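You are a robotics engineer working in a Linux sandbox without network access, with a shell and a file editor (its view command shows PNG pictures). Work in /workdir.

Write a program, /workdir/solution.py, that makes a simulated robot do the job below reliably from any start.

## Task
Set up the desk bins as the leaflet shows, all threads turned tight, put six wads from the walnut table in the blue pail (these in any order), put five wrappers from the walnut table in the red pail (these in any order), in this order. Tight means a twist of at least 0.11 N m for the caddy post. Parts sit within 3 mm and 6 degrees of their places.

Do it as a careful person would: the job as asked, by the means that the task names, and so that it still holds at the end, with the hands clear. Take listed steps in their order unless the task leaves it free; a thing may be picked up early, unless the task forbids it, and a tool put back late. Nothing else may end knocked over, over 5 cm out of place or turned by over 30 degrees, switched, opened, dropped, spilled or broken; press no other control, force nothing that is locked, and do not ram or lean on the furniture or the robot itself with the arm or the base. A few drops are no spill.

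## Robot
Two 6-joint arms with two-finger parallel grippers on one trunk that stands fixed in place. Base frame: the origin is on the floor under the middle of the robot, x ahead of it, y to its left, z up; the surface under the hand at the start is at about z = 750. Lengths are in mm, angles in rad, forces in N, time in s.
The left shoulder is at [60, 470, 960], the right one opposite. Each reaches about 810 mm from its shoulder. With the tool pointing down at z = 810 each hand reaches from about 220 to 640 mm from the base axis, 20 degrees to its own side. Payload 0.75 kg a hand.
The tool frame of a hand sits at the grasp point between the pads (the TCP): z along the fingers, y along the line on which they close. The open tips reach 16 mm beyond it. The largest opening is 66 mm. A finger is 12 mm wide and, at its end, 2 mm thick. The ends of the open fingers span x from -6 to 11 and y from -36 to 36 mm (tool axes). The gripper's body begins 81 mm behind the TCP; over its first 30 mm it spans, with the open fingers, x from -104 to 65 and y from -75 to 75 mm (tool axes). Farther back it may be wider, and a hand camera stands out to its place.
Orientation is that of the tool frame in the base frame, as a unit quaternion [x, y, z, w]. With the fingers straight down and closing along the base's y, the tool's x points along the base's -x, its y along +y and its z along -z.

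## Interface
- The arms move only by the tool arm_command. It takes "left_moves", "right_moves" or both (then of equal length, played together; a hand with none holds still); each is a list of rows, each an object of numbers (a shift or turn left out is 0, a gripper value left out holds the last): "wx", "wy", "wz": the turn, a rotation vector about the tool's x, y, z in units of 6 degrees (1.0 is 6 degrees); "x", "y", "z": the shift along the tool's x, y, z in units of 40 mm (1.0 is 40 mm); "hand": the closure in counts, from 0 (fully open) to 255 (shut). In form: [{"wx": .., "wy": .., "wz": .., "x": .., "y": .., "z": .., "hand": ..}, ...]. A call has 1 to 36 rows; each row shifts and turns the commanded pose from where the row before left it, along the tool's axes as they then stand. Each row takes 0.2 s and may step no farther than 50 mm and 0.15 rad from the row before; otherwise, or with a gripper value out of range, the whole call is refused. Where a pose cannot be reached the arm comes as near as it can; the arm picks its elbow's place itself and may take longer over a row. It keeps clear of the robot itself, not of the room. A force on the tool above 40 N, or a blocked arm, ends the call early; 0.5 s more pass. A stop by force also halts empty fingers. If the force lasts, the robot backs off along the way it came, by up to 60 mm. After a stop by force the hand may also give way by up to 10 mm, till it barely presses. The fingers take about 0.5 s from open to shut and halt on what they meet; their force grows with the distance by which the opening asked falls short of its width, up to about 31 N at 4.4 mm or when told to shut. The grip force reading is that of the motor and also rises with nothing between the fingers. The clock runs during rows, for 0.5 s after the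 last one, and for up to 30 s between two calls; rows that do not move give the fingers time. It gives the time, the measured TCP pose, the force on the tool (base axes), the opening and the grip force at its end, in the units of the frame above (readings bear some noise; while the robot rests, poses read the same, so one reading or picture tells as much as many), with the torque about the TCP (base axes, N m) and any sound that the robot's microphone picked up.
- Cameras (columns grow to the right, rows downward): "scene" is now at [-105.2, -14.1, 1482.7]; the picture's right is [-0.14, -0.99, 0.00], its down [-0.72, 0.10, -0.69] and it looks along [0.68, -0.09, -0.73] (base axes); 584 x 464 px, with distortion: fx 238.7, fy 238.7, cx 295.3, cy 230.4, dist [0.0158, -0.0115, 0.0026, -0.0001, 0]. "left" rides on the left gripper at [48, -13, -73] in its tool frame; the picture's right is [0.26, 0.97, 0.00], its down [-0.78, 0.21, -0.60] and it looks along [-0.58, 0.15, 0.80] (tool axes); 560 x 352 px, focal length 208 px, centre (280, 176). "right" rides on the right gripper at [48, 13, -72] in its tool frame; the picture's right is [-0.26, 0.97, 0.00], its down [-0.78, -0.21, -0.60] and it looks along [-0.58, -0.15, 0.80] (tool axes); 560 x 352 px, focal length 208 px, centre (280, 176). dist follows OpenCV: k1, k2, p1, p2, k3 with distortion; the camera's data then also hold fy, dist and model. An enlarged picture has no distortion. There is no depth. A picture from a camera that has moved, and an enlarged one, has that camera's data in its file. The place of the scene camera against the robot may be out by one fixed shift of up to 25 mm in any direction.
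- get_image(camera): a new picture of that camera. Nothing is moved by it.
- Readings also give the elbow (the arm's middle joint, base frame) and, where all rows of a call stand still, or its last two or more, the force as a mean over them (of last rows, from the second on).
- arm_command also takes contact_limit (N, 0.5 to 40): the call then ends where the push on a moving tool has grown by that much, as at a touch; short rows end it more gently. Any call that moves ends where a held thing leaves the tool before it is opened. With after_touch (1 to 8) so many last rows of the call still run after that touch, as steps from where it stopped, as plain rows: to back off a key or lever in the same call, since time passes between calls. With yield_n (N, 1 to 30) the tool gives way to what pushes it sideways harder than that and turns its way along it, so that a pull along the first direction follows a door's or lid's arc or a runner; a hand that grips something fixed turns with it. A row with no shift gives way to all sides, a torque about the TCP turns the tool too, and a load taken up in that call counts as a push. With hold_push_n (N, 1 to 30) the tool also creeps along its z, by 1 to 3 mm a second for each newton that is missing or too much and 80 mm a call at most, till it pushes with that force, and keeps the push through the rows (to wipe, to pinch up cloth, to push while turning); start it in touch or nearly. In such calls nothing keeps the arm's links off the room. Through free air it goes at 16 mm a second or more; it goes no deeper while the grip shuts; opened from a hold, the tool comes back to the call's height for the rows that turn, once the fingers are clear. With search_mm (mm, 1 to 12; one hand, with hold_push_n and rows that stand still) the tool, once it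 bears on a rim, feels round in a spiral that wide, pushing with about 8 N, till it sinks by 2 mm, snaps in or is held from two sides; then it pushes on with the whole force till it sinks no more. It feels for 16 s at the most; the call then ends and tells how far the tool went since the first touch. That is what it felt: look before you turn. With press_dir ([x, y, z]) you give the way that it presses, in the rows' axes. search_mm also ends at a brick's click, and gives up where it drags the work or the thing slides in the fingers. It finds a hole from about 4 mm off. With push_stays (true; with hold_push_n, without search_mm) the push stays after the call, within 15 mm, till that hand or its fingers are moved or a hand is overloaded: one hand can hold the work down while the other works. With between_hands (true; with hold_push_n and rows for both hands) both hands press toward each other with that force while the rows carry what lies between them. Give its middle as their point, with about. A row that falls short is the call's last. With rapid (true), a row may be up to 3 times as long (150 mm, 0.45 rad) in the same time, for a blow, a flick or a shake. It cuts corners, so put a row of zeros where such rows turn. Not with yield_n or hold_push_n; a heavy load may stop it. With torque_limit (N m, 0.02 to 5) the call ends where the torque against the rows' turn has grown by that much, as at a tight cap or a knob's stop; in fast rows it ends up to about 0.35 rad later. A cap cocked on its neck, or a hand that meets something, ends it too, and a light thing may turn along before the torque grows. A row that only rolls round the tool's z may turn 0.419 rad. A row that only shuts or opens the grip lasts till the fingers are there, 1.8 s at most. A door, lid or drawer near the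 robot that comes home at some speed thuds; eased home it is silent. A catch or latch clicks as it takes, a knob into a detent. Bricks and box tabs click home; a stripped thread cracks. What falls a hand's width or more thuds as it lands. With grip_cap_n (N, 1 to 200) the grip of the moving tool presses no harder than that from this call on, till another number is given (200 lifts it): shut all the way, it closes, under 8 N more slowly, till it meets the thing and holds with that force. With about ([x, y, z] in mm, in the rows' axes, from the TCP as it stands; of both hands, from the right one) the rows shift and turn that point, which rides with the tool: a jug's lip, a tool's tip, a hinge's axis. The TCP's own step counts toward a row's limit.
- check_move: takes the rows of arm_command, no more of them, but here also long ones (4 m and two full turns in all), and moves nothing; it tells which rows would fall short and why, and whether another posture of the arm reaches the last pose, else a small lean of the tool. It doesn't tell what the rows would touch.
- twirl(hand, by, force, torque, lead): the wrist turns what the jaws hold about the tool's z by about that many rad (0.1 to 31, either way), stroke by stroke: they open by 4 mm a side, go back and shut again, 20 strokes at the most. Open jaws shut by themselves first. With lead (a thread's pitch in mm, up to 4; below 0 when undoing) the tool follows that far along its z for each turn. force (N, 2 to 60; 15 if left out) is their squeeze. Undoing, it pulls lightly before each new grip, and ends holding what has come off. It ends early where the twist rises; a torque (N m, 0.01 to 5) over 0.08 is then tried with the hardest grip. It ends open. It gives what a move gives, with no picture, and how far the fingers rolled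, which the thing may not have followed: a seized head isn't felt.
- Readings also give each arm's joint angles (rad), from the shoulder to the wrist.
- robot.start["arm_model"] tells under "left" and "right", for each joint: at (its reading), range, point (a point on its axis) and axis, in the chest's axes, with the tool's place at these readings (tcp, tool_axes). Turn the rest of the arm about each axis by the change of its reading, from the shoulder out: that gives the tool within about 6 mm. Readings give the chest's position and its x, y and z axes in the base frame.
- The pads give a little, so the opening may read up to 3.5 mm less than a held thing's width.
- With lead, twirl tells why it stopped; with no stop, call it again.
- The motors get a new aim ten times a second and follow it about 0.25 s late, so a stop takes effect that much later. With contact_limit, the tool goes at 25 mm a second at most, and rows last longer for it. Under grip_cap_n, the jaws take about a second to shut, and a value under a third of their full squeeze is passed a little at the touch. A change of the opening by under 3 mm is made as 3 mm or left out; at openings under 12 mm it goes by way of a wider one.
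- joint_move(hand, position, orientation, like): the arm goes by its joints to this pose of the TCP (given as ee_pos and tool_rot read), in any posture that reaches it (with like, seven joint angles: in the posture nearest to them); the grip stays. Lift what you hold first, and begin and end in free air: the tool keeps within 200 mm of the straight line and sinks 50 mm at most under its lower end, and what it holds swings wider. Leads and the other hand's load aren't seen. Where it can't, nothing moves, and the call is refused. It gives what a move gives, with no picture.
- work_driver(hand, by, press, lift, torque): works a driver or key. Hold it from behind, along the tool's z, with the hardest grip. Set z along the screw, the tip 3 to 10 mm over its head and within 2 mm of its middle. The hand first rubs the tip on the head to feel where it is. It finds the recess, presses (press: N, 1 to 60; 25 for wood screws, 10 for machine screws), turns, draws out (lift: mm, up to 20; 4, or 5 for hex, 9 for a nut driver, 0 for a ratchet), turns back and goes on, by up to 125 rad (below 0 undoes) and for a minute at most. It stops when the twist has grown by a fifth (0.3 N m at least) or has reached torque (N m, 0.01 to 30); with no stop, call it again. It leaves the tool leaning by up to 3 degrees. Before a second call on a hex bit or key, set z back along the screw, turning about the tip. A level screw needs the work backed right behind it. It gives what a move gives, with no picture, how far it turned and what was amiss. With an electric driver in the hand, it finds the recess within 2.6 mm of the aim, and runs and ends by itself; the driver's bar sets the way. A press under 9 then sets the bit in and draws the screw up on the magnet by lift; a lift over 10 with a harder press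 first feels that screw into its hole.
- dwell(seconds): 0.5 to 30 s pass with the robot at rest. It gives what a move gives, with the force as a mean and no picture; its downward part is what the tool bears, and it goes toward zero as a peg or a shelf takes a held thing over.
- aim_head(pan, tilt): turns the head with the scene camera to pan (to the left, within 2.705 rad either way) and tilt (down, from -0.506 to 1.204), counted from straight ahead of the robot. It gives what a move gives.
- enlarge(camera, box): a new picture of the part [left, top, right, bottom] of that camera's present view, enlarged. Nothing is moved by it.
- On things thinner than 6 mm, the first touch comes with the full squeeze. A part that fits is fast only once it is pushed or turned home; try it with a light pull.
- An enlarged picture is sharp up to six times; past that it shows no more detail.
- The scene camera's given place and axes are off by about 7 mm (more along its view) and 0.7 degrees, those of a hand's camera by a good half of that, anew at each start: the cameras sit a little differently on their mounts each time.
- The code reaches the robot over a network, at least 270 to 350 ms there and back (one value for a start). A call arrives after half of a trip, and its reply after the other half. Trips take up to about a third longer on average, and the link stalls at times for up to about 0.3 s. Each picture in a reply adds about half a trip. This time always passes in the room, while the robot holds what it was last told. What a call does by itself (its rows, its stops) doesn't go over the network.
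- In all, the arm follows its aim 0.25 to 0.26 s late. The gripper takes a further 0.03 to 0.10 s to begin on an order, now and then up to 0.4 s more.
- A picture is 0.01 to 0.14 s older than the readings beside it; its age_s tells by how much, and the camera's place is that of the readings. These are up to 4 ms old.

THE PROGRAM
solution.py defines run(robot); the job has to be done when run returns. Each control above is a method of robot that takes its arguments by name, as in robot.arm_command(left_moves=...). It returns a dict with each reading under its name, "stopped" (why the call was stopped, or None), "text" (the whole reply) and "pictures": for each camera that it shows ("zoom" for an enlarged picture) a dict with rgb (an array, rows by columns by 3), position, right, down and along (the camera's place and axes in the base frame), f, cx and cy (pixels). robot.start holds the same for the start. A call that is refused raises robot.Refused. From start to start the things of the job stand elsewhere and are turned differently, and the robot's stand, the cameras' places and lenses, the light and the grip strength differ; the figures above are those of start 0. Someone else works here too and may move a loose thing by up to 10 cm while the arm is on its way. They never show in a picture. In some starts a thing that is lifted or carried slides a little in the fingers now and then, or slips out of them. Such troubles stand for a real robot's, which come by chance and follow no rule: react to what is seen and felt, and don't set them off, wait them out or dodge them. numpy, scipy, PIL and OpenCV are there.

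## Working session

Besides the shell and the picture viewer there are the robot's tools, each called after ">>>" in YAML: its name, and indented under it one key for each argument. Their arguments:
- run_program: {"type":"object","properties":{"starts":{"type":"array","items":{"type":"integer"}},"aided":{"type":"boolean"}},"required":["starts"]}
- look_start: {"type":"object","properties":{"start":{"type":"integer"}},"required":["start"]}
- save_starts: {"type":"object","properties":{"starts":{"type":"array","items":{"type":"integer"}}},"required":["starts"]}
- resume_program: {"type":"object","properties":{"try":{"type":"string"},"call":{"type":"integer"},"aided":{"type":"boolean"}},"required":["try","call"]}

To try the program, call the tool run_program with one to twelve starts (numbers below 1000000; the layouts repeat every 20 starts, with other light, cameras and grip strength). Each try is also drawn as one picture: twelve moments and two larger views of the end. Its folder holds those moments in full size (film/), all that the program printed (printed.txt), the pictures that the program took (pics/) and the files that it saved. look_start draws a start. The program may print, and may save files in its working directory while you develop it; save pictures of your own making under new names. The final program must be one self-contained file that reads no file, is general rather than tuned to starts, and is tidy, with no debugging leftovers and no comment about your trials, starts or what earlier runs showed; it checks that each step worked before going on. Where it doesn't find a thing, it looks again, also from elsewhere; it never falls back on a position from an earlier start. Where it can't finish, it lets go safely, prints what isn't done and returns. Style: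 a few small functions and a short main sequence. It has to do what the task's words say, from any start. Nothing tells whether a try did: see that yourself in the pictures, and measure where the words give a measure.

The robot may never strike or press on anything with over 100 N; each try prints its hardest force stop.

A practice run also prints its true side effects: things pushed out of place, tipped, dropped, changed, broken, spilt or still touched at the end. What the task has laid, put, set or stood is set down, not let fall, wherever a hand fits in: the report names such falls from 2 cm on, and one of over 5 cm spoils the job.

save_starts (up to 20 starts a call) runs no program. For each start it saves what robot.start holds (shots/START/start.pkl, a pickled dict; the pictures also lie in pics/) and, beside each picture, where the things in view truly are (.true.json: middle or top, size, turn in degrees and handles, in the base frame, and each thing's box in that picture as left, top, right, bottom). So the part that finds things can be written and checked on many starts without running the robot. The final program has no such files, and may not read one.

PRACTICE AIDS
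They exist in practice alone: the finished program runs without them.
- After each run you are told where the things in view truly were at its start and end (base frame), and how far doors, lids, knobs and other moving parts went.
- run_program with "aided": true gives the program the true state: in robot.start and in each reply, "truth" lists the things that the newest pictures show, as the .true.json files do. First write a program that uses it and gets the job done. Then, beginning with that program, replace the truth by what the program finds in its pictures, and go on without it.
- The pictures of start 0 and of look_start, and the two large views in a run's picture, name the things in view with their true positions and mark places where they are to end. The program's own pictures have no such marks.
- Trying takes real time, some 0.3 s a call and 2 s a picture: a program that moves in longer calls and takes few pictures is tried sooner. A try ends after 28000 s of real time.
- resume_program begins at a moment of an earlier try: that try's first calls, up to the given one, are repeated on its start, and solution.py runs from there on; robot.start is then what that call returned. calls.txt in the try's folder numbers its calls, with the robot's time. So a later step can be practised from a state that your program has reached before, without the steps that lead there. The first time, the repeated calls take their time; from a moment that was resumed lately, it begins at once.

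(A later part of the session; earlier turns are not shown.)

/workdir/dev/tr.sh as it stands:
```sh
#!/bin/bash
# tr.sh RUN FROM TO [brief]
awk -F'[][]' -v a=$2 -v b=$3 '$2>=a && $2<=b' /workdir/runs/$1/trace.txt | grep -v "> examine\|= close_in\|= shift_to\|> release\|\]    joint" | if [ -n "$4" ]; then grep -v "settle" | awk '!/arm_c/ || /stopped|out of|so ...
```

```bash
cd /workdir; dev/tr.sh 052_start36 52 77 | cut -c1-190; dev/tr.sh 052_start36 100 122 | grep "arm_c"| cut -c1-190 | grep -v "n=1[0-9] "
```

```text
[52] = examine right wrapper -> True 0.0s
[53] arm_c r n=4 p=[260.4 17.4 799.2] F=[-2.2 -5. 1.4] w=65.9 t=99.2
[53] settle [ 0.5 -1.9 1.1 0. -0.1 0. ] -> [ 0.5 -1.9 1.1 0. -0.1 0. ] 0
[54] arm_c r n=5 {'contact_limit': 10} p=[259.5 23.5 770.9] F=[-1.9 -4.6 1.6] w=65.9 t=101.3
[55] arm_c r n=5 p=[259.3 24.2 770.1] F=[-0.8 -2.7 12.1] w=65.9 t=103.1
[56] arm_c r n=1 {'grip_cap_n': 9} p=[257.8 24.2 769.8] F=[-1.8 -1.7 14. ] w=61.9 t=108.9
[57] arm_c r n=2 p=[257.7 24.1 770. ] F=[ 0.6 0.9 -0.8] w=47.7 t=110.6
[58] arm_c r n=1 p=[257.5 24.3 770.1] F=[ 0.1 0.4 -0.8] w=65.7 t=111.9
[59] arm_c r n=4 p=[259.3 16.1 811.4] F=[ 2.8 6.7 -3. ] w=65.7 t=113.5
[59] ! close_in the fingers missed the wrapper
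[59] ! shift_to the fingers missed the wrapper
[59] ! clear_lane the fingers missed the wrapper
[59] ## trouble fetch_caddy : the fingers missed the wrapper
[59] checkpoint trouble 59
[59] > recover
[60] arm_c r n=17 p=[ 281.9 -519.3 1079.8] F=[ 4.2 -0.4 0.8] w=65.7 t=117.8
[65] fit caddy <[581.8 -12.4 750. ] y-92.4 t0.0> d [-0. -0. -0. -0. 0. 0.] share 0.83
[65] > clear_lane
[65] > shift_to wrapper a(40, 2) .
[65] > close_in right wrapper . <[-5. 0. 19.6] y-170.0 t10.0>
[66] arm_c r n=17 p=[253.3 -1.8 836.9] F=[-1.8 -4.5 1.2] w=65.7 t=126.7
[67] = examine right wrapper -> True 0.0s
[68] arm_c r n=3 p=[261.7 0.3 797.6] F=[-1.7 -3.8 0.5] w=65.7 t=128.6
[68] settle [ 0.6 -0.2 -0.5 -0.1 0.1 -0.1] -> [ 0.6 -0.2 -0.5 -0.1 0.1 -0.1] 0
[69] arm_c r n=4 {'contact_limit': 10} p=[259.3 4.4 771. ] F=[-2.4 -4.7 0.9] w=65.7 t=130.6
[70] arm_c r n=5 p=[260.2 5.2 769.6] F=[ 2.3 5.5 12.8] w=65.5 t=132.6
[71] arm_c r n=1 {'grip_cap_n': 9} p=[257.6 4.4 769.8] F=[-0.1 -1.2 13.4] w=57.0 t=138.9
[72] arm_c r n=8 p=[257.4 2.9 782.8] F=[ 0.3 1.4 -3.9] w=33.4 t=141.4
[73] arm_c r n=5 {'contact_limit': 8} p=[259. 5.8 783.6] F=[-1.2 -0.1 3.2] w=18.8 t=143.4 stopped in row 5 (right hand): the force on the tool changed by as much as was asked
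[74] arm_c r n=1 p=[259.1 5.8 784. ] F=[0.9 1. 4.2] w=17.7 t=144.9
[75] arm_c r n=1 p=[259.1 5.8 784. ] F=[0.8 0.9 0.3] w=65.9 t=146.3
[76] arm_c r n=4 p=[261.9 -3.5 824.9] F=[ 2.5 4.8 -2.3] w=65.9 t=148.0
[76] ! shift_to the wrapper did not come up
[76] ! clear_lane the wrapper did not come up
[76] ## trouble fetch_caddy : the wrapper did not come up
[76] checkpoint trouble 76
[76] > recover
[77] arm_c r n=17 p=[ 281.5 -519.5 1081.4] F=[2.3 0.5 1.7] w=65.9 t=152.2
[100] arm_c l n=4 {'contact_limit': 10} p=[329.7 32. 766.7] F=[-1.8 4.1 1.8] w=65.9 t=198.0
[101] arm_c l n=5 p=[330.2 31.9 765.1] F=[-1.6 3.2 14. ] w=65.7 t=199.9
[102] arm_c l n=1 {'grip_cap_n': 9} p=[329.9 31.1 765.1] F=[-0.9 1.5 13.5] w=61.8 t=205.7
[103] arm_c l n=2 p=[329.2 30.5 765.2] F=[ 0.8 -1.6 0. ] w=37.4 t=208.1
[104] arm_c l n=1 p=[329.1 30.6 765.2] F=[-0.1 1.6 -0.5] w=65.9 t=209.3
[105] arm_c l n=4 p=[313.4 34.8 805.9] F=[ 2.2 -5. -1.8] w=65.9 t=210.9
[106] arm_c l n=25 p=[ 282.1 519.3 1081. ] F=[2.4 0.6 1.2] w=65.9 t=216.9
[114] arm_c l n=4 p=[332.8 30.9 793.6] F=[-1.8 3.7 1.2] w=65.9 t=228.0
[115] arm_c l n=4 {'contact_limit': 10} p=[335.5 26.3 764.9] F=[-2.3 3.6 1.6] w=65.9 t=229.9
[116] arm_c l n=5 p=[335.9 25.9 764.8] F=[-0.1 2.7 13. ] w=65.7 t=231.7
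[117] arm_c l n=1 {'grip_cap_n': 9} p=[328. 22.6 764.5] F=[-3.8 2.5 17.2] w=47.7 t=237.5
[118] arm_c l n=8 p=[327.3 23.3 776.8] F=[ 0.5 0.4 -3.7] w=29.4 t=240.0
[119] arm_c l n=6 {'contact_limit': 8} p=[326.4 23.6 766.5] F=[ 1. -1.8 2.7] w=28.5 t=242.6 stopped in row 6 (left hand): the force on the tool changed by as much as was asked
[120] arm_c l n=1 p=[326.3 23.8 766.5] F=[ 2.8 -4.6 1.6] w=28.5 t=243.6
[121] arm_c l n=1 p=[325.8 24.6 766.4] F=[-0.4 2.9 -0.1] w=65.5 t=245.6
[122] arm_c l n=4 p=[323.7 35.6 808.3] F=[ 2.6 -4.8 -2.6] w=65.5 t=247.2
```

```bash
cd /workdir && dev/tr.sh 052_start37 183 243 | cut -c1-170 | grep -v "> push_down"; W=420 python3 dev/pic.py 052_start37:f196,f219,f242 3
```

```text
[184] fit caddy <[346.3 1.6 750. ] y-92.7 t0.0> d [ 1.2 -0. -0. 0. -0. -4.5] share 0.14
[185] fit caddy <[343.5 6.3 750. ] y-112.2 t0.0> d [0.3 0.2 0. 0. 0. 0.1] share 0.92
[186] fit post <[357.5 1. 766. ] y-112.2 t0.0> d [ 1. -0. -0. 0. 0. -0.] share 1.00
[186] checkpoint screw the post tight 186
[186] STEP snap the knob on
[186] > pick_for knob . left a(12, 4, 4)
[186] > close_in left knob . <[ 0. 0. 24.] y105.0 t10.0>
[187] arm_c l n=10 p=[437.9 540.2 839.7] F=[-1.5 -0.8 0.7] w=66.0 t=405.7
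[188] fit knob <[442.5 537. 750. ] y-0.0 t0.0> d [-0.8 -1.1 0. -0. -0. -0. ] share 1.00
[188] = examine left knob -> True 0.0s
[189] arm_c l n=1 p=[438.8 540.9 839.2] F=[0.2 0.5 1. ] w=61.9 t=407.7
[190] arm_c l n=3 p=[436.7 534. 799.4] F=[ 0.5 -0.2 1.7] w=61.9 t=409.1
[190] settle [-0.7 0.4 -0.2 -0. 0.2 -0.3] -> [-0.7 0.4 -0.2 -0. 0.2 -0.3] 0
[191] arm_c l n=4 {'contact_limit': 10} p=[437.6 528.4 772.3] F=[0.9 0.3 1.4] w=61.9 t=411.1
[192] arm_c l n=1 {'grip_cap_n': 200} p=[437.4 528.2 771.9] F=[ 0.2 -0.4 0.9] w=36.4 t=412.8
[193] arm_c l n=5 p=[437.9 528.2 786.6] F=[-0.4 0. -3. ] w=36.4 t=414.6
[193] > put_in left <[356.5 1.1 906. ] y37.8 t0.0> 11 6
[194] arm_c l n=28 p=[348.9 0.5 954.9] F=[ 0.3 -0.8 1.6] w=36.4 t=421.3
[196] fit knob <[355.1 -0.2 927.7] y38.1 t12.3> d [ 1.4 -2. -5.2 -3.3 11.8 -0. ] share 0.74
[198] fit caddy <[343.6 6.3 750. ] y-112.2 t0.0> d [ 0.1 -0. -0. -0. -0. -0. ] share 0.90
[199] arm_c l n=3 p=[341.7 -2.1 945.1] F=[ 3.2 -7.2 -1. ] w=36.4 t=424.8
[200] arm_c l n=11 p=[345.5 -0.9 948.8] F=[-0.1 1.4 -0.9] w=36.4 t=427.8
[200] settle [-4.1 -1.3 -5.1 0.4 0.5 -0.3] -> [-0.3 -0.1 -1.4 -0.1 -0. -0.1] 1
[201] arm_c l n=1 p=[345.4 -0.6 948.8] F=[-1.3 1.5 -0.1] w=36.4 t=428.8
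[202] arm_c l n=5 p=[345.7 -1.4 938.8] F=[-0.2 -2. 8.2] w=36.4 t=430.6
[203] arm_c l n=3 p=[345.7 -1.3 938.8] F=[ 1.2 -2.6 13.1] w=36.4 t=432.0
[203] = push_down left <[356.6 1. 906. ] y37.8 t0.0> 3 6 -> 5.58 0.0s
[203] = put_in left <[356.5 1.1 906. ] y37.8 t0.0> 11 6 -> <[356.6 1. 906. ] y37.8 t0.0> 0.5s
[203] > snap_home left <[349.3 0.3 933.9] y140.4 t19.6>
[204] arm_c l n=3 p=[345.8 -1.5 938.7] F=[-2. 1.3 22.1] w=36.4 t=433.4
[205] arm_c l n=3 p=[344.9 -1. 937.4] F=[-1. 1.4 27.3] w=36.1 t=434.8
[206] arm_c l n=2 p=[341.1 0.9 924.5] F=[-2.9 2.9 25.3] w=34.1 t=436.6
[207] arm_c l n=4 p=[340.9 1.3 924.5] F=[-1.9 3.4 18.3] w=34.1 t=438.2
[208] arm_c l n=6 p=[340.7 1.4 924.3] F=[-0.8 -0.6 27. ] w=34.1 t=440.2
[209] arm_c l n=3 p=[340.1 1.6 924.3] F=[-0.7 0.8 -1.3] w=33.8 t=441.6
[209] = snap_home left <[349.3 0.3 933.9] y140.4 t19.6> -> False 0.0s
[210] arm_c l n=8 p=[344. 0. 955.9] F=[ 1.2 -0.7 -2.1] w=33.8 t=444.0
[210] ## trouble mount_knob : the knob does not snap home
[210] checkpoint trouble 210
[210] > recover
[211] arm_c l n=1 p=[344.3 0.1 956.5] F=[-0.3 -1.1 -2.4] w=33.8 t=445.0
[215] fit caddy <[343.6 6.3 750. ] y-112.2 t0.0> d [-0.1 0. 0. -0. -0. 0. ] share 0.89
[215] > pick_for knob . left a(12, 4, 4)
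[215] > put_in left <[356.5 1. 906. ] y7.8 t0.0> 11 6
[216] arm_c l n=7 p=[344.3 0.8 958.4] F=[ 0.3 -1.4 1.3] w=33.8 t=449.7
[218] fit knob <[360. -12.3 930.1] y7.4 t20.9> d [ 5. -11.2 -2.6 -21.1 -1.3 -0. ] share 0.50
[218] fit knob <[357.6 -17. 929.1] y6.5 t30.8> d [-2.4 -4.7 -1. -9. 9.3 -0. ] share 0.53
[220] fit caddy <[343.6 6.3 750. ] y-112.2 t0.0> d [ 0. 0. 0. -0. 0. -0.] share 0.87
[221] arm_c l n=5 p=[337.2 0.2 958.9] F=[-2.8 6. -1.2] w=33.8 t=453.7
[222] arm_c l n=11 p=[337.3 2.1 954.1] F=[-1.8 2.4 -2.7] w=33.8 t=456.7
[223] arm_c l n=11 p=[340.2 -0.5 966.8] F=[-2.9 7.4 -1. ] w=33.8 t=459.7
[224] arm_c l n=11 p=[339.2 0.5 961.6] F=[-2.2 7.4 -1.7] w=33.8 t=462.8
[224] settle [-2.6 -0.8 -0.7 0.1 0.7 -0.3] -> [-0.6 -0.4 1.9 -0.2 -0.2 0.2] 3
[225] arm_c l n=1 p=[339.8 0.6 957.3] F=[ 0.2 -2.4 1.2] w=33.8 t=463.8
[226] arm_c l n=4 p=[339.9 1.3 943.4] F=[ 1.4 -3.2 0.4] w=33.8 t=465.4
[227] arm_c l n=2 p=[337.9 0.6 944.7] F=[-3.1 8. -2. ] w=33.8 t=466.7
[227] = push_down left <[356.6 1. 906. ] y7.8 t0.0> 3 6 -> 1.89 0.0s
[227] = put_in left <[356.5 1. 906. ] y7.8 t0.0> 11 6 -> <[356.6 1. 906. ] y7.8 t0.0> 0.4s
[227] > snap_home left <[343.7 2.5 940.9] y107.5 t28.3>
[228] arm_c l n=4 p=[335.4 1.6 930.7] F=[ 1.6 -2.4 1.2] w=33.8 t=468.2
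[229] arm_c l n=7 p=[334.1 3. 927. ] F=[-2.3 5.9 1.5] w=33.8 t=470.4
[230] arm_c l n=9 p=[334. 3.2 926.9] F=[ 0.6 -2.4 10.5] w=33.8 t=473.1
[231] arm_c l n=10 p=[334.1 2.8 926.8] F=[-2.4 4.8 16.4] w=33.8 t=475.9
[232] arm_c l n=9 p=[333.8 2.8 926.3] F=[-2.2 6.2 21.7] w=34.1 t=478.5
[233] arm_c l n=2 p=[333.8 2.7 926.2] F=[ 1.2 -6. 5.2] w=34.1 t=479.7
[233] = snap_home left <[343.7 2.5 940.9] y107.5 t28.3> -> False 0.0s
[234] arm_c l n=11 p=[340.7 1.9 961.9] F=[-2.2 4.5 -1.6] w=34.1 t=482.7
[234] ## trouble mount_knob : the knob does not snap home
[234] checkpoint trouble 234
[234] > recover
[235] arm_c l n=1 p=[340.5 2.2 962.3] F=[-1.2 5.6 -1.4] w=34.1 t=483.8
[239] fit caddy <[343.6 6.3 750. ] y-112.2 t0.0> d [-0. -0. 0. -0. -0. -0.] share 0.87
[239] > pick_for knob . left a(12, 4, 4)
[239] > put_in left <[356.5 1. 906. ] y-112.2 t0.0> 11 6
[240] arm_c l n=20 p=[356.8 11.4 958.8] F=[ 1.1 -0.4 1.2] w=34.1 t=491.1
[242] fit knob <[354.7 -0.1 921.9] y-112.3 t3.1> d [-1. -2.9 -6.9 2.4 0.5 -0. ] share 0.25
[242] fit knob <[354.4 0.2 921.3] y-112.3 t4.6> d [-0.3 0.3 -0.6 1.5 0.1 0. ] share 0.27
[242] ! put_in the knob is not seen in the hand
[242] ## trouble mount_knob : the knob is not seen in the hand
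[242] checkpoint trouble 242
[242] > recover
[243] arm_c l n=1 p=[357.2 11.7 958.2] F=[ 0.2 -1. 1.3] w=33.8 t=493.2
```

View /tmp/m.png

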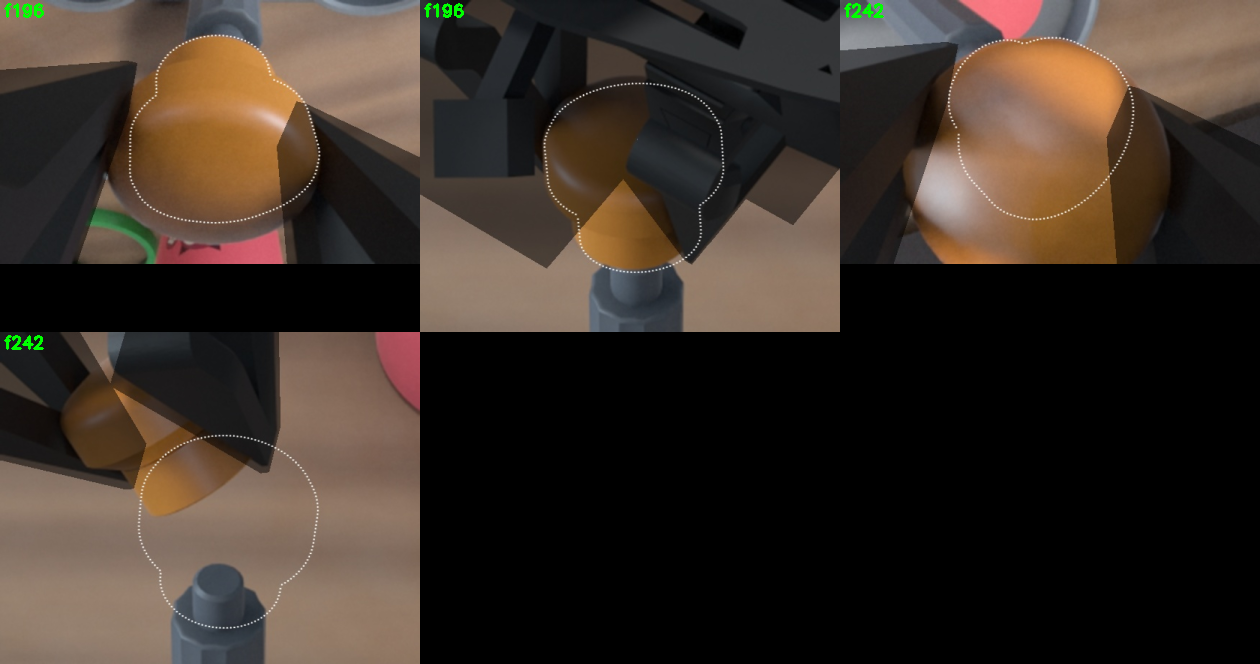

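```bash
cd /workdir && dev/tr.sh 052_start38 438 470 | cut -c1-150 | grep -v "push_down"; dev/tr.sh 052_start38 330 339 | cut -c1-190; grep -h "STEP\|fit caddy" runs/052_start37/trace.txt | sed -n '/screw the post/,/snap/p' | cut -c1-100
```

```text
[438] arm_c l n=1 p=[648. 502.8 838.2] F=[-0.7 -0.3 0.4] w=33.8 t=788.4
[439] arm_c l n=4 p=[652. 499.4 797.3] F=[-6.3 -1. 1.3] w=33.8 t=790.0
[440] arm_c l n=11 p=[654.9 499.5 800.1] F=[-3.8 -0.9 -0.1] w=33.8 t=793.0
[441] arm_c l n=11 p=[655. 499.9 797. ] F=[-2. 0.2 -0.3] w=33.8 t=796.0
[441] settle [-3. 0.1 0.6 0.4 -0.1 0.2] -> [ 0. 0.5 0.4 -0.2 0.1 0.1] 2
[442] arm_c l n=5 {'contact_limit': 10} p=[658. 495.3 767.7] F=[-8. 0.1 2. ] w=33.8 t=798.2
[443] arm_c l n=1 {'grip_cap_n': 200} p=[660. 495.7 767.8] F=[-4.6 -0.2 2.6] w=9.0 t=799.4
[444] arm_c l n=5 p=[658.8 497. 774.7] F=[ 2.4 0.2 -3.2] w=9.0 t=801.2
[444] > hook_in left <[357.8 67.2 866. ] y85.8 t0.0> 12 -0.14
[444] > put_in left <[359.7 64.9 874.8] y85.5 t8.0> 12 2 6
[445] arm_c l n=24 p=[319.5 105.1 921.1] F=[ 3.2 -5.3 -0.5] w=9.0 t=807.3
[447] fit yellow ring <[360.7 72.1 897.6] y85.4 t6.5> d [-0.9 -1.9 3.5 -2.4 -0.9 0. ] share 0.98
[449] fit caddy <[337.9 -11.4 750. ] y-94.2 t0.0> d [-0. 0.2 0. 0. 0. 0. ] share 0.78
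[450] arm_c l n=2 p=[317.7 95.8 915.2] F=[-2.5 5.5 -1.3] w=9.0 t=810.7
[451] arm_c l n=11 p=[317.7 95.9 912.1] F=[ 1.4 -2.9 -0.3] w=9.0 t=813.7
[452] arm_c l n=11 p=[317.2 97.5 917. ] F=[-1.4 2.9 -1. ] w=9.0 t=816.7
[453] arm_c l n=11 p=[317. 97. 918.4] F=[-1. 2.1 -1.6] w=9.0 t=819.7
[453] settle [ 0.5 -1.1 -2.3 0.6 0.1 0.1] -> [-0.2 0.1 0.8 -0.1 -0.2 -0.3] 3
[454] arm_c l n=2 p=[316.8 96.6 916. ] F=[-3.5 4. -0.4] w=9.0 t=821.0
[455] arm_c l n=4 p=[317.7 93.9 907.1] F=[ 0.3 -0.6 2. ] w=9.0 t=822.6
[456] arm_c l n=3 p=[316.5 95.1 904.8] F=[ 3.6 -6.2 0.4] w=9.0 t=824.0
[456] = put_in left <[359.7 64.9 874.8] y85.5 t8.0> 12 2 6 -> <[359.7 65.1 874.8] y85.5 t8.0> 0.8s
[457] arm_c l n=4 p=[313.8 98.5 904.2] F=[ 4.1 -5.9 -0.4] w=9.0 t=825.6
[458] arm_c l n=6 p=[312.4 98.8 897.6] F=[ 0.7 -3.2 7.3] w=9.0 t=827.6
[458] = hook_in left <[357.8 67.2 866. ] y85.8 t0.0> 12 -0.14 -> <[357.7 67.4 866. ] y85.8 t0.0> 0.8s
[459] arm_c l n=5 p=[313.3 97.6 897.1] F=[-2.7 3.5 17.6] w=9.0 t=829.5
[460] arm_c l n=5 p=[314.1 96.9 897.2] F=[-0.9 0.8 20.3] w=9.0 t=831.3
[462] fit yellow ring <[358.5 63.1 879.6] y85.8 t1.3> d [-1.1 -0.7 -0.8 -0.1 1. -0. ] share 0.96
[463] arm_c l n=6 p=[311.9 99.5 901.1] F=[ 1.1 -0.4 -2.8] w=9.0 t=834.3
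[463] ## trouble lay_ring yellow ring : the yellow ring does not go all the way down
[463] checkpoint trouble 463
[463] > recover
[464] arm_c l n=1 p=[312. 99.4 901.6] F=[ 0. -0.3 -2.9] w=9.0 t=835.3
[468] fit caddy <[337.9 -11.6 750. ] y-94.2 t0.0> d [ 0. -0.2 0. 0. 0. -0. ] share 0.72
[469] fit blue sign <[ 441.9 -480. 758. ] y-77.2 t0.0> d [-0.3 0.2 -0. 0. 0. 0. ] share 0.99
[469] > pick_for yellow ring . left a(12, 4, 4)
[469] > hook_in left <[357.8 67.2 866. ] y-34.2 t0.0> 12 -0.14
[469] > put_in left <[354.8 66.6 874.8] y-34.5 t8.0> 12 2 6
[469] ! put_in the left arm has no clear way
[469] ! hook_in the left arm has no clear way
[469] ## trouble lay_ring yellow ring : the left arm has no clear way
[469] checkpoint trouble 469
[469] > recover
[470] arm_c l n=1 p=[312.2 98.5 903.6] F=[ 0.2 -0.9 -2.2] w=9.0 t=840.2
[330] fit blue sign <[ 441.9 -479.9 758. ] y-77.2 t0.0> d [-0.3 0.3 -0. 0. 0. 0. ] share 0.99
[331] fit knob <[353.7 -12.9 906. ] y-94.1 t0.0> d [ 1.5 -0.3 -0. 0. -0. -0. ] share 1.00
[331] checkpoint snap the knob on 331
[331] STEP put the blue pail in
[331] > sight_owl blue pail
[332] fit blue pail <[637.2 231. 750. ] y0.0 t0.0> d [-0.1 -0.4 -0. 0. 0. 0. ] share 0.88
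[332] = sight_owl blue pail -> False 0.0s
[332] > pick_for blue pail . left a(12, 4, 4)
[332] > close_in left blue pail . <[-39.7 39.7 113. ] y-135.8 t10.9>
[333] arm_c l n=1 p=[ 280.6 520. 1076.8] F=[2.1 0.3 0.5] w=66.0 t=634.1
[334] arm_c l n=17 p=[577.8 191.3 933.8] F=[-6.7 3.8 -1.1] w=66.0 t=638.3
[335] fit blue pail <[637.9 230.4 750. ] y90.0 t0.0> d [ 0.6 -0.5 0. 0. -0. -0. ] share 1.00
[335] = examine left blue pail -> True 0.0s
[336] arm_c l n=1 p=[580.6 190.8 934.3] F=[-2.6 2.7 -0.3] w=30.0 t=640.0
[337] arm_c l n=4 p=[585. 187.9 894.9] F=[1.3 0.3 2.1] w=30.0 t=641.6
[337] settle [-0.1 -0.3 2.1 0.1 0.1 -0.1] -> [-0.1 -0.3 2.1 0.1 0.1 -0.1] 0
[338] arm_c l n=5 {'contact_limit': 10} p=[590.6 185.2 885. ] F=[-2.3 1. 2.6] w=30.0 t=643.8 stopped in row 5 (left hand): the force on the tool changed by as much as was asked
[339] arm_c l n=4 p=[577.3 192.8 923.7] F=[ 0.4 -0.1 -1.8] w=30.0 t=645.4
[339] ! close_in the fingers met something on their way to the blue pail
[339] ! pick_for the fingers met something on their way to the blue pail
[339] ## trouble mount_pail blue pail : the fingers met something on their way to the blue pail
[339] checkpoint trouble 339
[339] > recover
[131] STEP screw the post tight
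[146]   fit caddy <[345.1   1.7 750. ] y-88.2 t0.0> d [-0.1  0.1  0.   0.   0.   0.1] share 0.91
[184]   fit caddy <[346.3   1.6 750. ] y-92.7 t0.0> d [ 1.2 -0.  -0.   0.  -0.  -4.5] share 0.14
[185]   fit caddy <[343.5   6.3 750. ] y-112.2 t0.0> d [0.3 0.2 0.  0.  0.  0.1] share 0.92
[186] STEP snap the knob on
```

```bash
cd /workdir; ls; ls src dev runs | head -150; wc -l src/*
```

```text
dev
pics
runs
shots
solution.py
src
start0
trace.txt
dev:
an1.py
an2.py
an3.py
an4.py
base.py
build.py
cal_005_start13.pkl
cal_005_start9.pkl
cams009.pkl
e1.py
e2.py
e3.py
e4.py
e5.py
e6.py
ed.py
fitcaddy.py
fitfinger.py
kin.py
layouts.pkl
lib.py
lit.pkl
m1.py
m2.py
mklay.py
mklit.py
mksight.py
mock.py
mont.py
off.py
pic.py
rs.sh
sight005.pkl
sight023.pkl
t1.py
t10.py
t11.py
t12.py
t13.py
t14.py
t15.py
t2.py
t3.py
t4.py
t5.py
t6.py
t7.py
t8.py
t9.py
tail.py
tlit.py
tr.sh
vt.py
whole.py
x1.py
x2.py
x3.py

runs:
001_start0
003_start0
004_start0
005_start13
005_start9
006_start13
007_start0
008_start0
009_start20
009_start21
009_start22
009_start23
009_start24
009_start25
009_start26
009_start27
009_start28
009_start29
009_start30
009_start31
010_start0
010_start7
011_start0
011_start7
012_start0
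012_start7
013_start0
013_start4
014_start0
014_start4
015_start0
015_start4
016_start0
016_start4
017_start4
018_start4
019_start4
020_start4
021_start4
022_start0
022_start4
023_start0
023_start2
023_start4
024_start0
025_start0
026_start0
027_start0
028_start1
028_start3
029_start3
030_start3
031_start3
032_start3
033_start3
034_start3
035_start3
036_start3
037_start3
038_start3
039_start3
040_start3
041_start3
042_start3
043_start3
044_start3
045_start3
046_start3
047_start3
048_start3
049_start32
049_start33
049_start34
049_start35
050_start34
051_start34
052_start36
052_start37
052_start38
052_start39

src:
10_geometry.py
20_shapes.py
30_vision.py
40_arm.py
50_bench.py
60_routes.py
70_handling.py
75_caddy.py
  103 src/10_geometry.py
  130 src/20_shapes.py
  299 src/30_vision.py
  259 src/40_arm.py
  127 src/50_bench.py
  162 src/60_routes.py
  294 src/70_handling.py
   78 src/75_caddy.py
  234 src/80_steps.py
   82 src/85_litter.py
   56 src/90_main.py
 1824 total
```

```bash
cd /workdir; cat src/10_*.py src/20_*.py
```

```text
"""Assembles the desk bins after their leaflet, then sorts the litter into them.

Lengths are in mm and angles in rad. Poses are 4x4 matrices in the base frame, with the table at
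z = TABLE. The scene camera and both arms are first calibrated on the caddy, whose shape is known.
"""
import contextlib
import itertools
from dataclasses import dataclass, replace

import cv2
import numpy as np
from scipy.optimize import least_squares
from scipy.spatial.transform import Rotation

TABLE = 750.0
DEG = np.pi / 180
X, Y, Z = 0, 1, 2
inverse = np.linalg.inv


class Trouble(Exception):
    """A step has not worked."""


# ---------------------------------------------------------------- geometry

def unit(vectors):
    return vectors / (np.linalg.norm(vectors, axis=-1, keepdims=True) + 1e-12)


def wrap(angle):
    return (angle + np.pi) % (2 * np.pi) - np.pi


def slide(x=0.0, y=0.0, z=0.0):
    """A shift; arrays give a stack of poses."""
    shift = np.stack(np.broadcast_arrays(x, y, z), -1)
    pose = np.tile(np.eye(4), shift.shape[:-1] + (1, 1))
    pose[..., :3, 3] = shift
    return pose


def spin(axis, angle):
    """A turn about X, Y or Z; an array gives a stack of poses."""
    i, j = (axis + 1) % 3, (axis + 2) % 3
    pose = np.tile(np.eye(4), np.shape(angle) + (1, 1))
    pose[..., i, i] = pose[..., j, j] = np.cos(angle)
    pose[..., j, i] = np.sin(angle)
    pose[..., i, j] = -np.sin(angle)
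    return pose


def frame(origin, axes):
    pose = slide(*origin)
    pose[:3, :3] = Rotation.from_matrix(axes).as_matrix()
    return pose


def nudged(pose, change):
    """The pose shifted by change[:3] and turned about its origin by the rotation vector change[3:]."""
    return frame(pose[:3, 3] + change[:3], Rotation.from_rotvec(change[3:]).as_matrix() @ pose[:3, :3])


def change_between(start, end):
    turn = Rotation.from_matrix(end[..., :3, :3] @ np.swapaxes(start[..., :3, :3], -1, -2))
    return np.concatenate([end[..., :3, 3] - start[..., :3, 3], turn.as_rotvec()], -1)


def apply(pose, points):
    return np.asarray(points, float) @ np.swapaxes(pose[..., :3, :3], -1, -2) + (
        pose[:3, 3] if pose.ndim == 2 else pose[..., None, :3, 3])


def on_table(x, y, yaw=0.0, lift=0.0):
    return slide(x, y, TABLE + lift) @ spin(Z, yaw)


def yaw_of(pose):
    return np.arctan2(pose[1, 0], pose[0, 0])


def tilt_of(pose):
    return np.arccos(np.clip(pose[2, 2], -1, 1))


def distance(a, b):
    return np.linalg.norm(a[..., :2, 3] - b[..., :2, 3], axis=-1)


def circle(radius, z, x=0.0, y=0.0, count=72):
    angle = np.linspace(0, 2 * np.pi, count, endpoint=False)
    return np.stack([x + radius * np.cos(angle), y + radius * np.sin(angle), np.full(count, z)], 1)


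def lathe(*profile, x=0.0, y=0.0):
    return np.vstack([circle(radius, z, x, y) for radius, z in profile])


def block(*axes):
    """All points that take one value from each axis."""
    return np.array(list(itertools.product(*axes)), float)


# ---------------------------------------------------------------- the parts of the kit

@dataclass(eq=False)
class Piece:
    """A convex piece of one colour, given by its corners.

    A flat piece with a window shows within that window, where no later piece hides it.
    The colour 'lit' stands for a grey top that is lighter than the wall below its edge;
    a 'cover' hides what is behind it, but its own outline is not relied on.
    """
    colour: str
    corners: np.ndarray
    window: np.ndarray = None
    hole: bool = False

    def moved(self, pose):
        return replace(self, corners=apply(pose, self.corners), window=None if self.window is None else apply(pose, self.window))

    def above(self, level):
        return np.maximum(self.corners, [-np.inf, -np.inf, level])


@dataclass(eq=False)
class Part:
    """Its frame lies in the middle of its foot, with z up and -y to its front.

    Tubes (x, y, middle radius, half thickness, bottom, top) are the room that a hand has to leave it.
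    The lowest mm of it, up to sunk, may be hidden by what it stands in.
    """
    name: str
    pieces: list
    tubes: list
    radius: float
    height: float
    sunk: float = 0.0
    yaws: tuple = (0.0,)

    @property
    def colour(self):
        return self.pieces[0].colour

    @property
    def corners(self):
        return np.vstack([piece.corners for piece in self.pieces])

    @property
    def round(self):
        return all(x == y == 0 for x, y, *_ in self.tubes)


WELL_X, WELL_Y, WELL_TOP, SLOT_Y, SLOT_TOP, PLATE = 80.0, 14.0, 30.0, -60.2, 21.7, 8.0


def with_lit_top(corners):
    return [Piece('grey', corners), Piece('lit', corners[corners[:, 2] == corners[:, 2].max()], window=corners)]


def caddy_pieces():
    pieces = with_lit_top(np.vstack([lathe((14.8, 0), (14.8, PLATE), x=x, y=y) for x in (-135, 135) for y in (-58.8, 58.8)]))
    for x in (-WELL_X, WELL_X):
        pieces += with_lit_top(block((x - 40, x + 40), (SLOT_Y - 7.5, SLOT_Y + 7.5), (PLATE, SLOT_TOP)))
    for colour, x in (('blue', -WELL_X), ('red', WELL_X)):
        pieces += with_lit_top(lathe((56.8, PLATE), (56.8, WELL_TOP), x=x, y=WELL_Y))
        pieces.append(Piece(colour, circle(30, PLATE + 0.4, x, WELL_Y), window=circle(51, WELL_TOP, x, WELL_Y)))
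    return pieces


def caddy_tubes():
    tubes = [(x, y, 0, 42, 0, PLATE) for x in (-112, -56, 0, 56, 112) for y in (-36, 36)] + [(0, WELL_Y, 0, 5, 0, 30)]
    for x in (-WELL_X, WELL_X):
        tubes += [(x, WELL_Y, 54.5, 2.5, 0, 30)] + [(x + along, SLOT_Y, 0, 8, 0, 22) for along in (-33, -16, 0, 16, 33)]
    return tubes


def pail(colour):
    tubes = [(0, 0, 50.5, 2, 0, 45), (0, 0, 53.5, 2, 45, 85), (0, 0, 56.2, 1.8, 85, 120)]
    return Part(f'{colour} pail', [Piece(colour, lathe((46, 0), (49, 2.7), (58, 120)))], tubes, 58, 120)


def ring(colour):
    pieces = [Piece(colour, lathe((62.8, 0), (62.8, 10.3), (61, 15.5))),
              Piece(colour, circle(52.4, 15), window=circle(58, 0), hole=True)]
    return Part(f'{colour} ring', pieces, [(0, 0, 57.7, 5.3, 0, 16)], 63, 16)


def sign(colour):
    return Part(f'{colour} sign', [Piece(colour, block((-34.8, 34.8), (-2, 2), (0, 41.8)))],
                [(x, 0, 0, 2, 0, 42) for x in np.linspace(-33, 33, 9)], 35, 42, 22, tuple(np.arange(-180, 0, 10) * DEG))


def scrap(name):
    """A piece of litter; its x is its long way."""
    length, width, height = (45, 36, 26) if name == 'wad' else (66, 40, 20)
    tubes = [(x * (length - width) / 2, 0, 0, width / 2, 0, height) for x in (-1, 1)]
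    corners = block((-length / 2, length / 2), (-width / 2, width / 2), (0, height))
    return Part(name, [Piece('any', corners)], tubes, length / 2 + 3, height)


CADDY = Part('caddy', caddy_pieces(), caddy_tubes(), 165, 30, PLATE - 0.5)
POST = Part('post', [Piece('grey', lathe((11.2, 0), (11.2, 139))), Piece('grey', lathe((6, 139), (6, 151)))],
            [(0, 0, 0, 11.5, 0, 152)], 12, 152, 50)
KNOB = Part('knob', [Piece('orange', lathe((20, 18), (20, 27), (19, 29.3), (14, 32), (4, 34))),
                     Piece('orange', lathe((14, 0), (14, 18)))], [(0, 0, 0, 14, 0, 18), (0, 0, 0, 20, 18, 34)], 20, 34)
BLUE_PAIL, RED_PAIL = pail('blue'), pail('red')
YELLOW_RING, GREEN_RING = ring('yellow'), ring('green')
RING_OF = {BLUE_PAIL: YELLOW_RING, RED_PAIL: GREEN_RING}
BLUE_SIGN, RED_SIGN = SIGNS = sign('blue'), sign('red')
RACK = Part('rack', [Piece('any', block((-52, 52), (-52, 58), (0, 29)))],
            [(x, y, 0, 30, 0, 29) for x in (-24, 24) for y in (-24, 28)], 75, 29)
RACK_FLOOR = 8.0
OWL = ((-5, 52, 13, 11, 1), (-13.3, 74.5, 9, 9.5, 1), (0.8, 74.5, 9, 9.5, 1),  # belly and eyes: degrees from the pail's front,
       (-13, 75, 4, 4.5, 0.4), (0.2, 75, 4, 4.5, 0.4))  # height, half width, half height, paleness
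SEATS = {POST: slide(0, WELL_Y, 16), KNOB: slide(0, WELL_Y, 156),
         BLUE_PAIL: slide(-WELL_X, WELL_Y, PLATE), RED_PAIL: slide(WELL_X, WELL_Y, PLATE),
         YELLOW_RING: slide(-WELL_X, WELL_Y, 116), GREEN_RING: slide(WELL_X, WELL_Y, 116),
         BLUE_SIGN: slide(-WELL_X, SLOT_Y, PLATE), RED_SIGN: slide(WELL_X, SLOT_Y, PLATE)}


def hidden_foot(part):
    """How much of a part's foot may be hidden when it is in its seat."""
    return max(WELL_TOP - SEATS[part][2, 3], 0)


def assembly(mounted):
    """The caddy and the parts on it as one shape; those that have play in their seats only cover it."""
    pieces = [Piece(piece.colour if part in (POST, KNOB) else 'cover', apply(SEATS[part], piece.corners))
              for part in SEATS if part in mounted for piece in part.pieces if not piece.hole]
    return replace(CADDY, pieces=CADDY.pieces + pieces)
```

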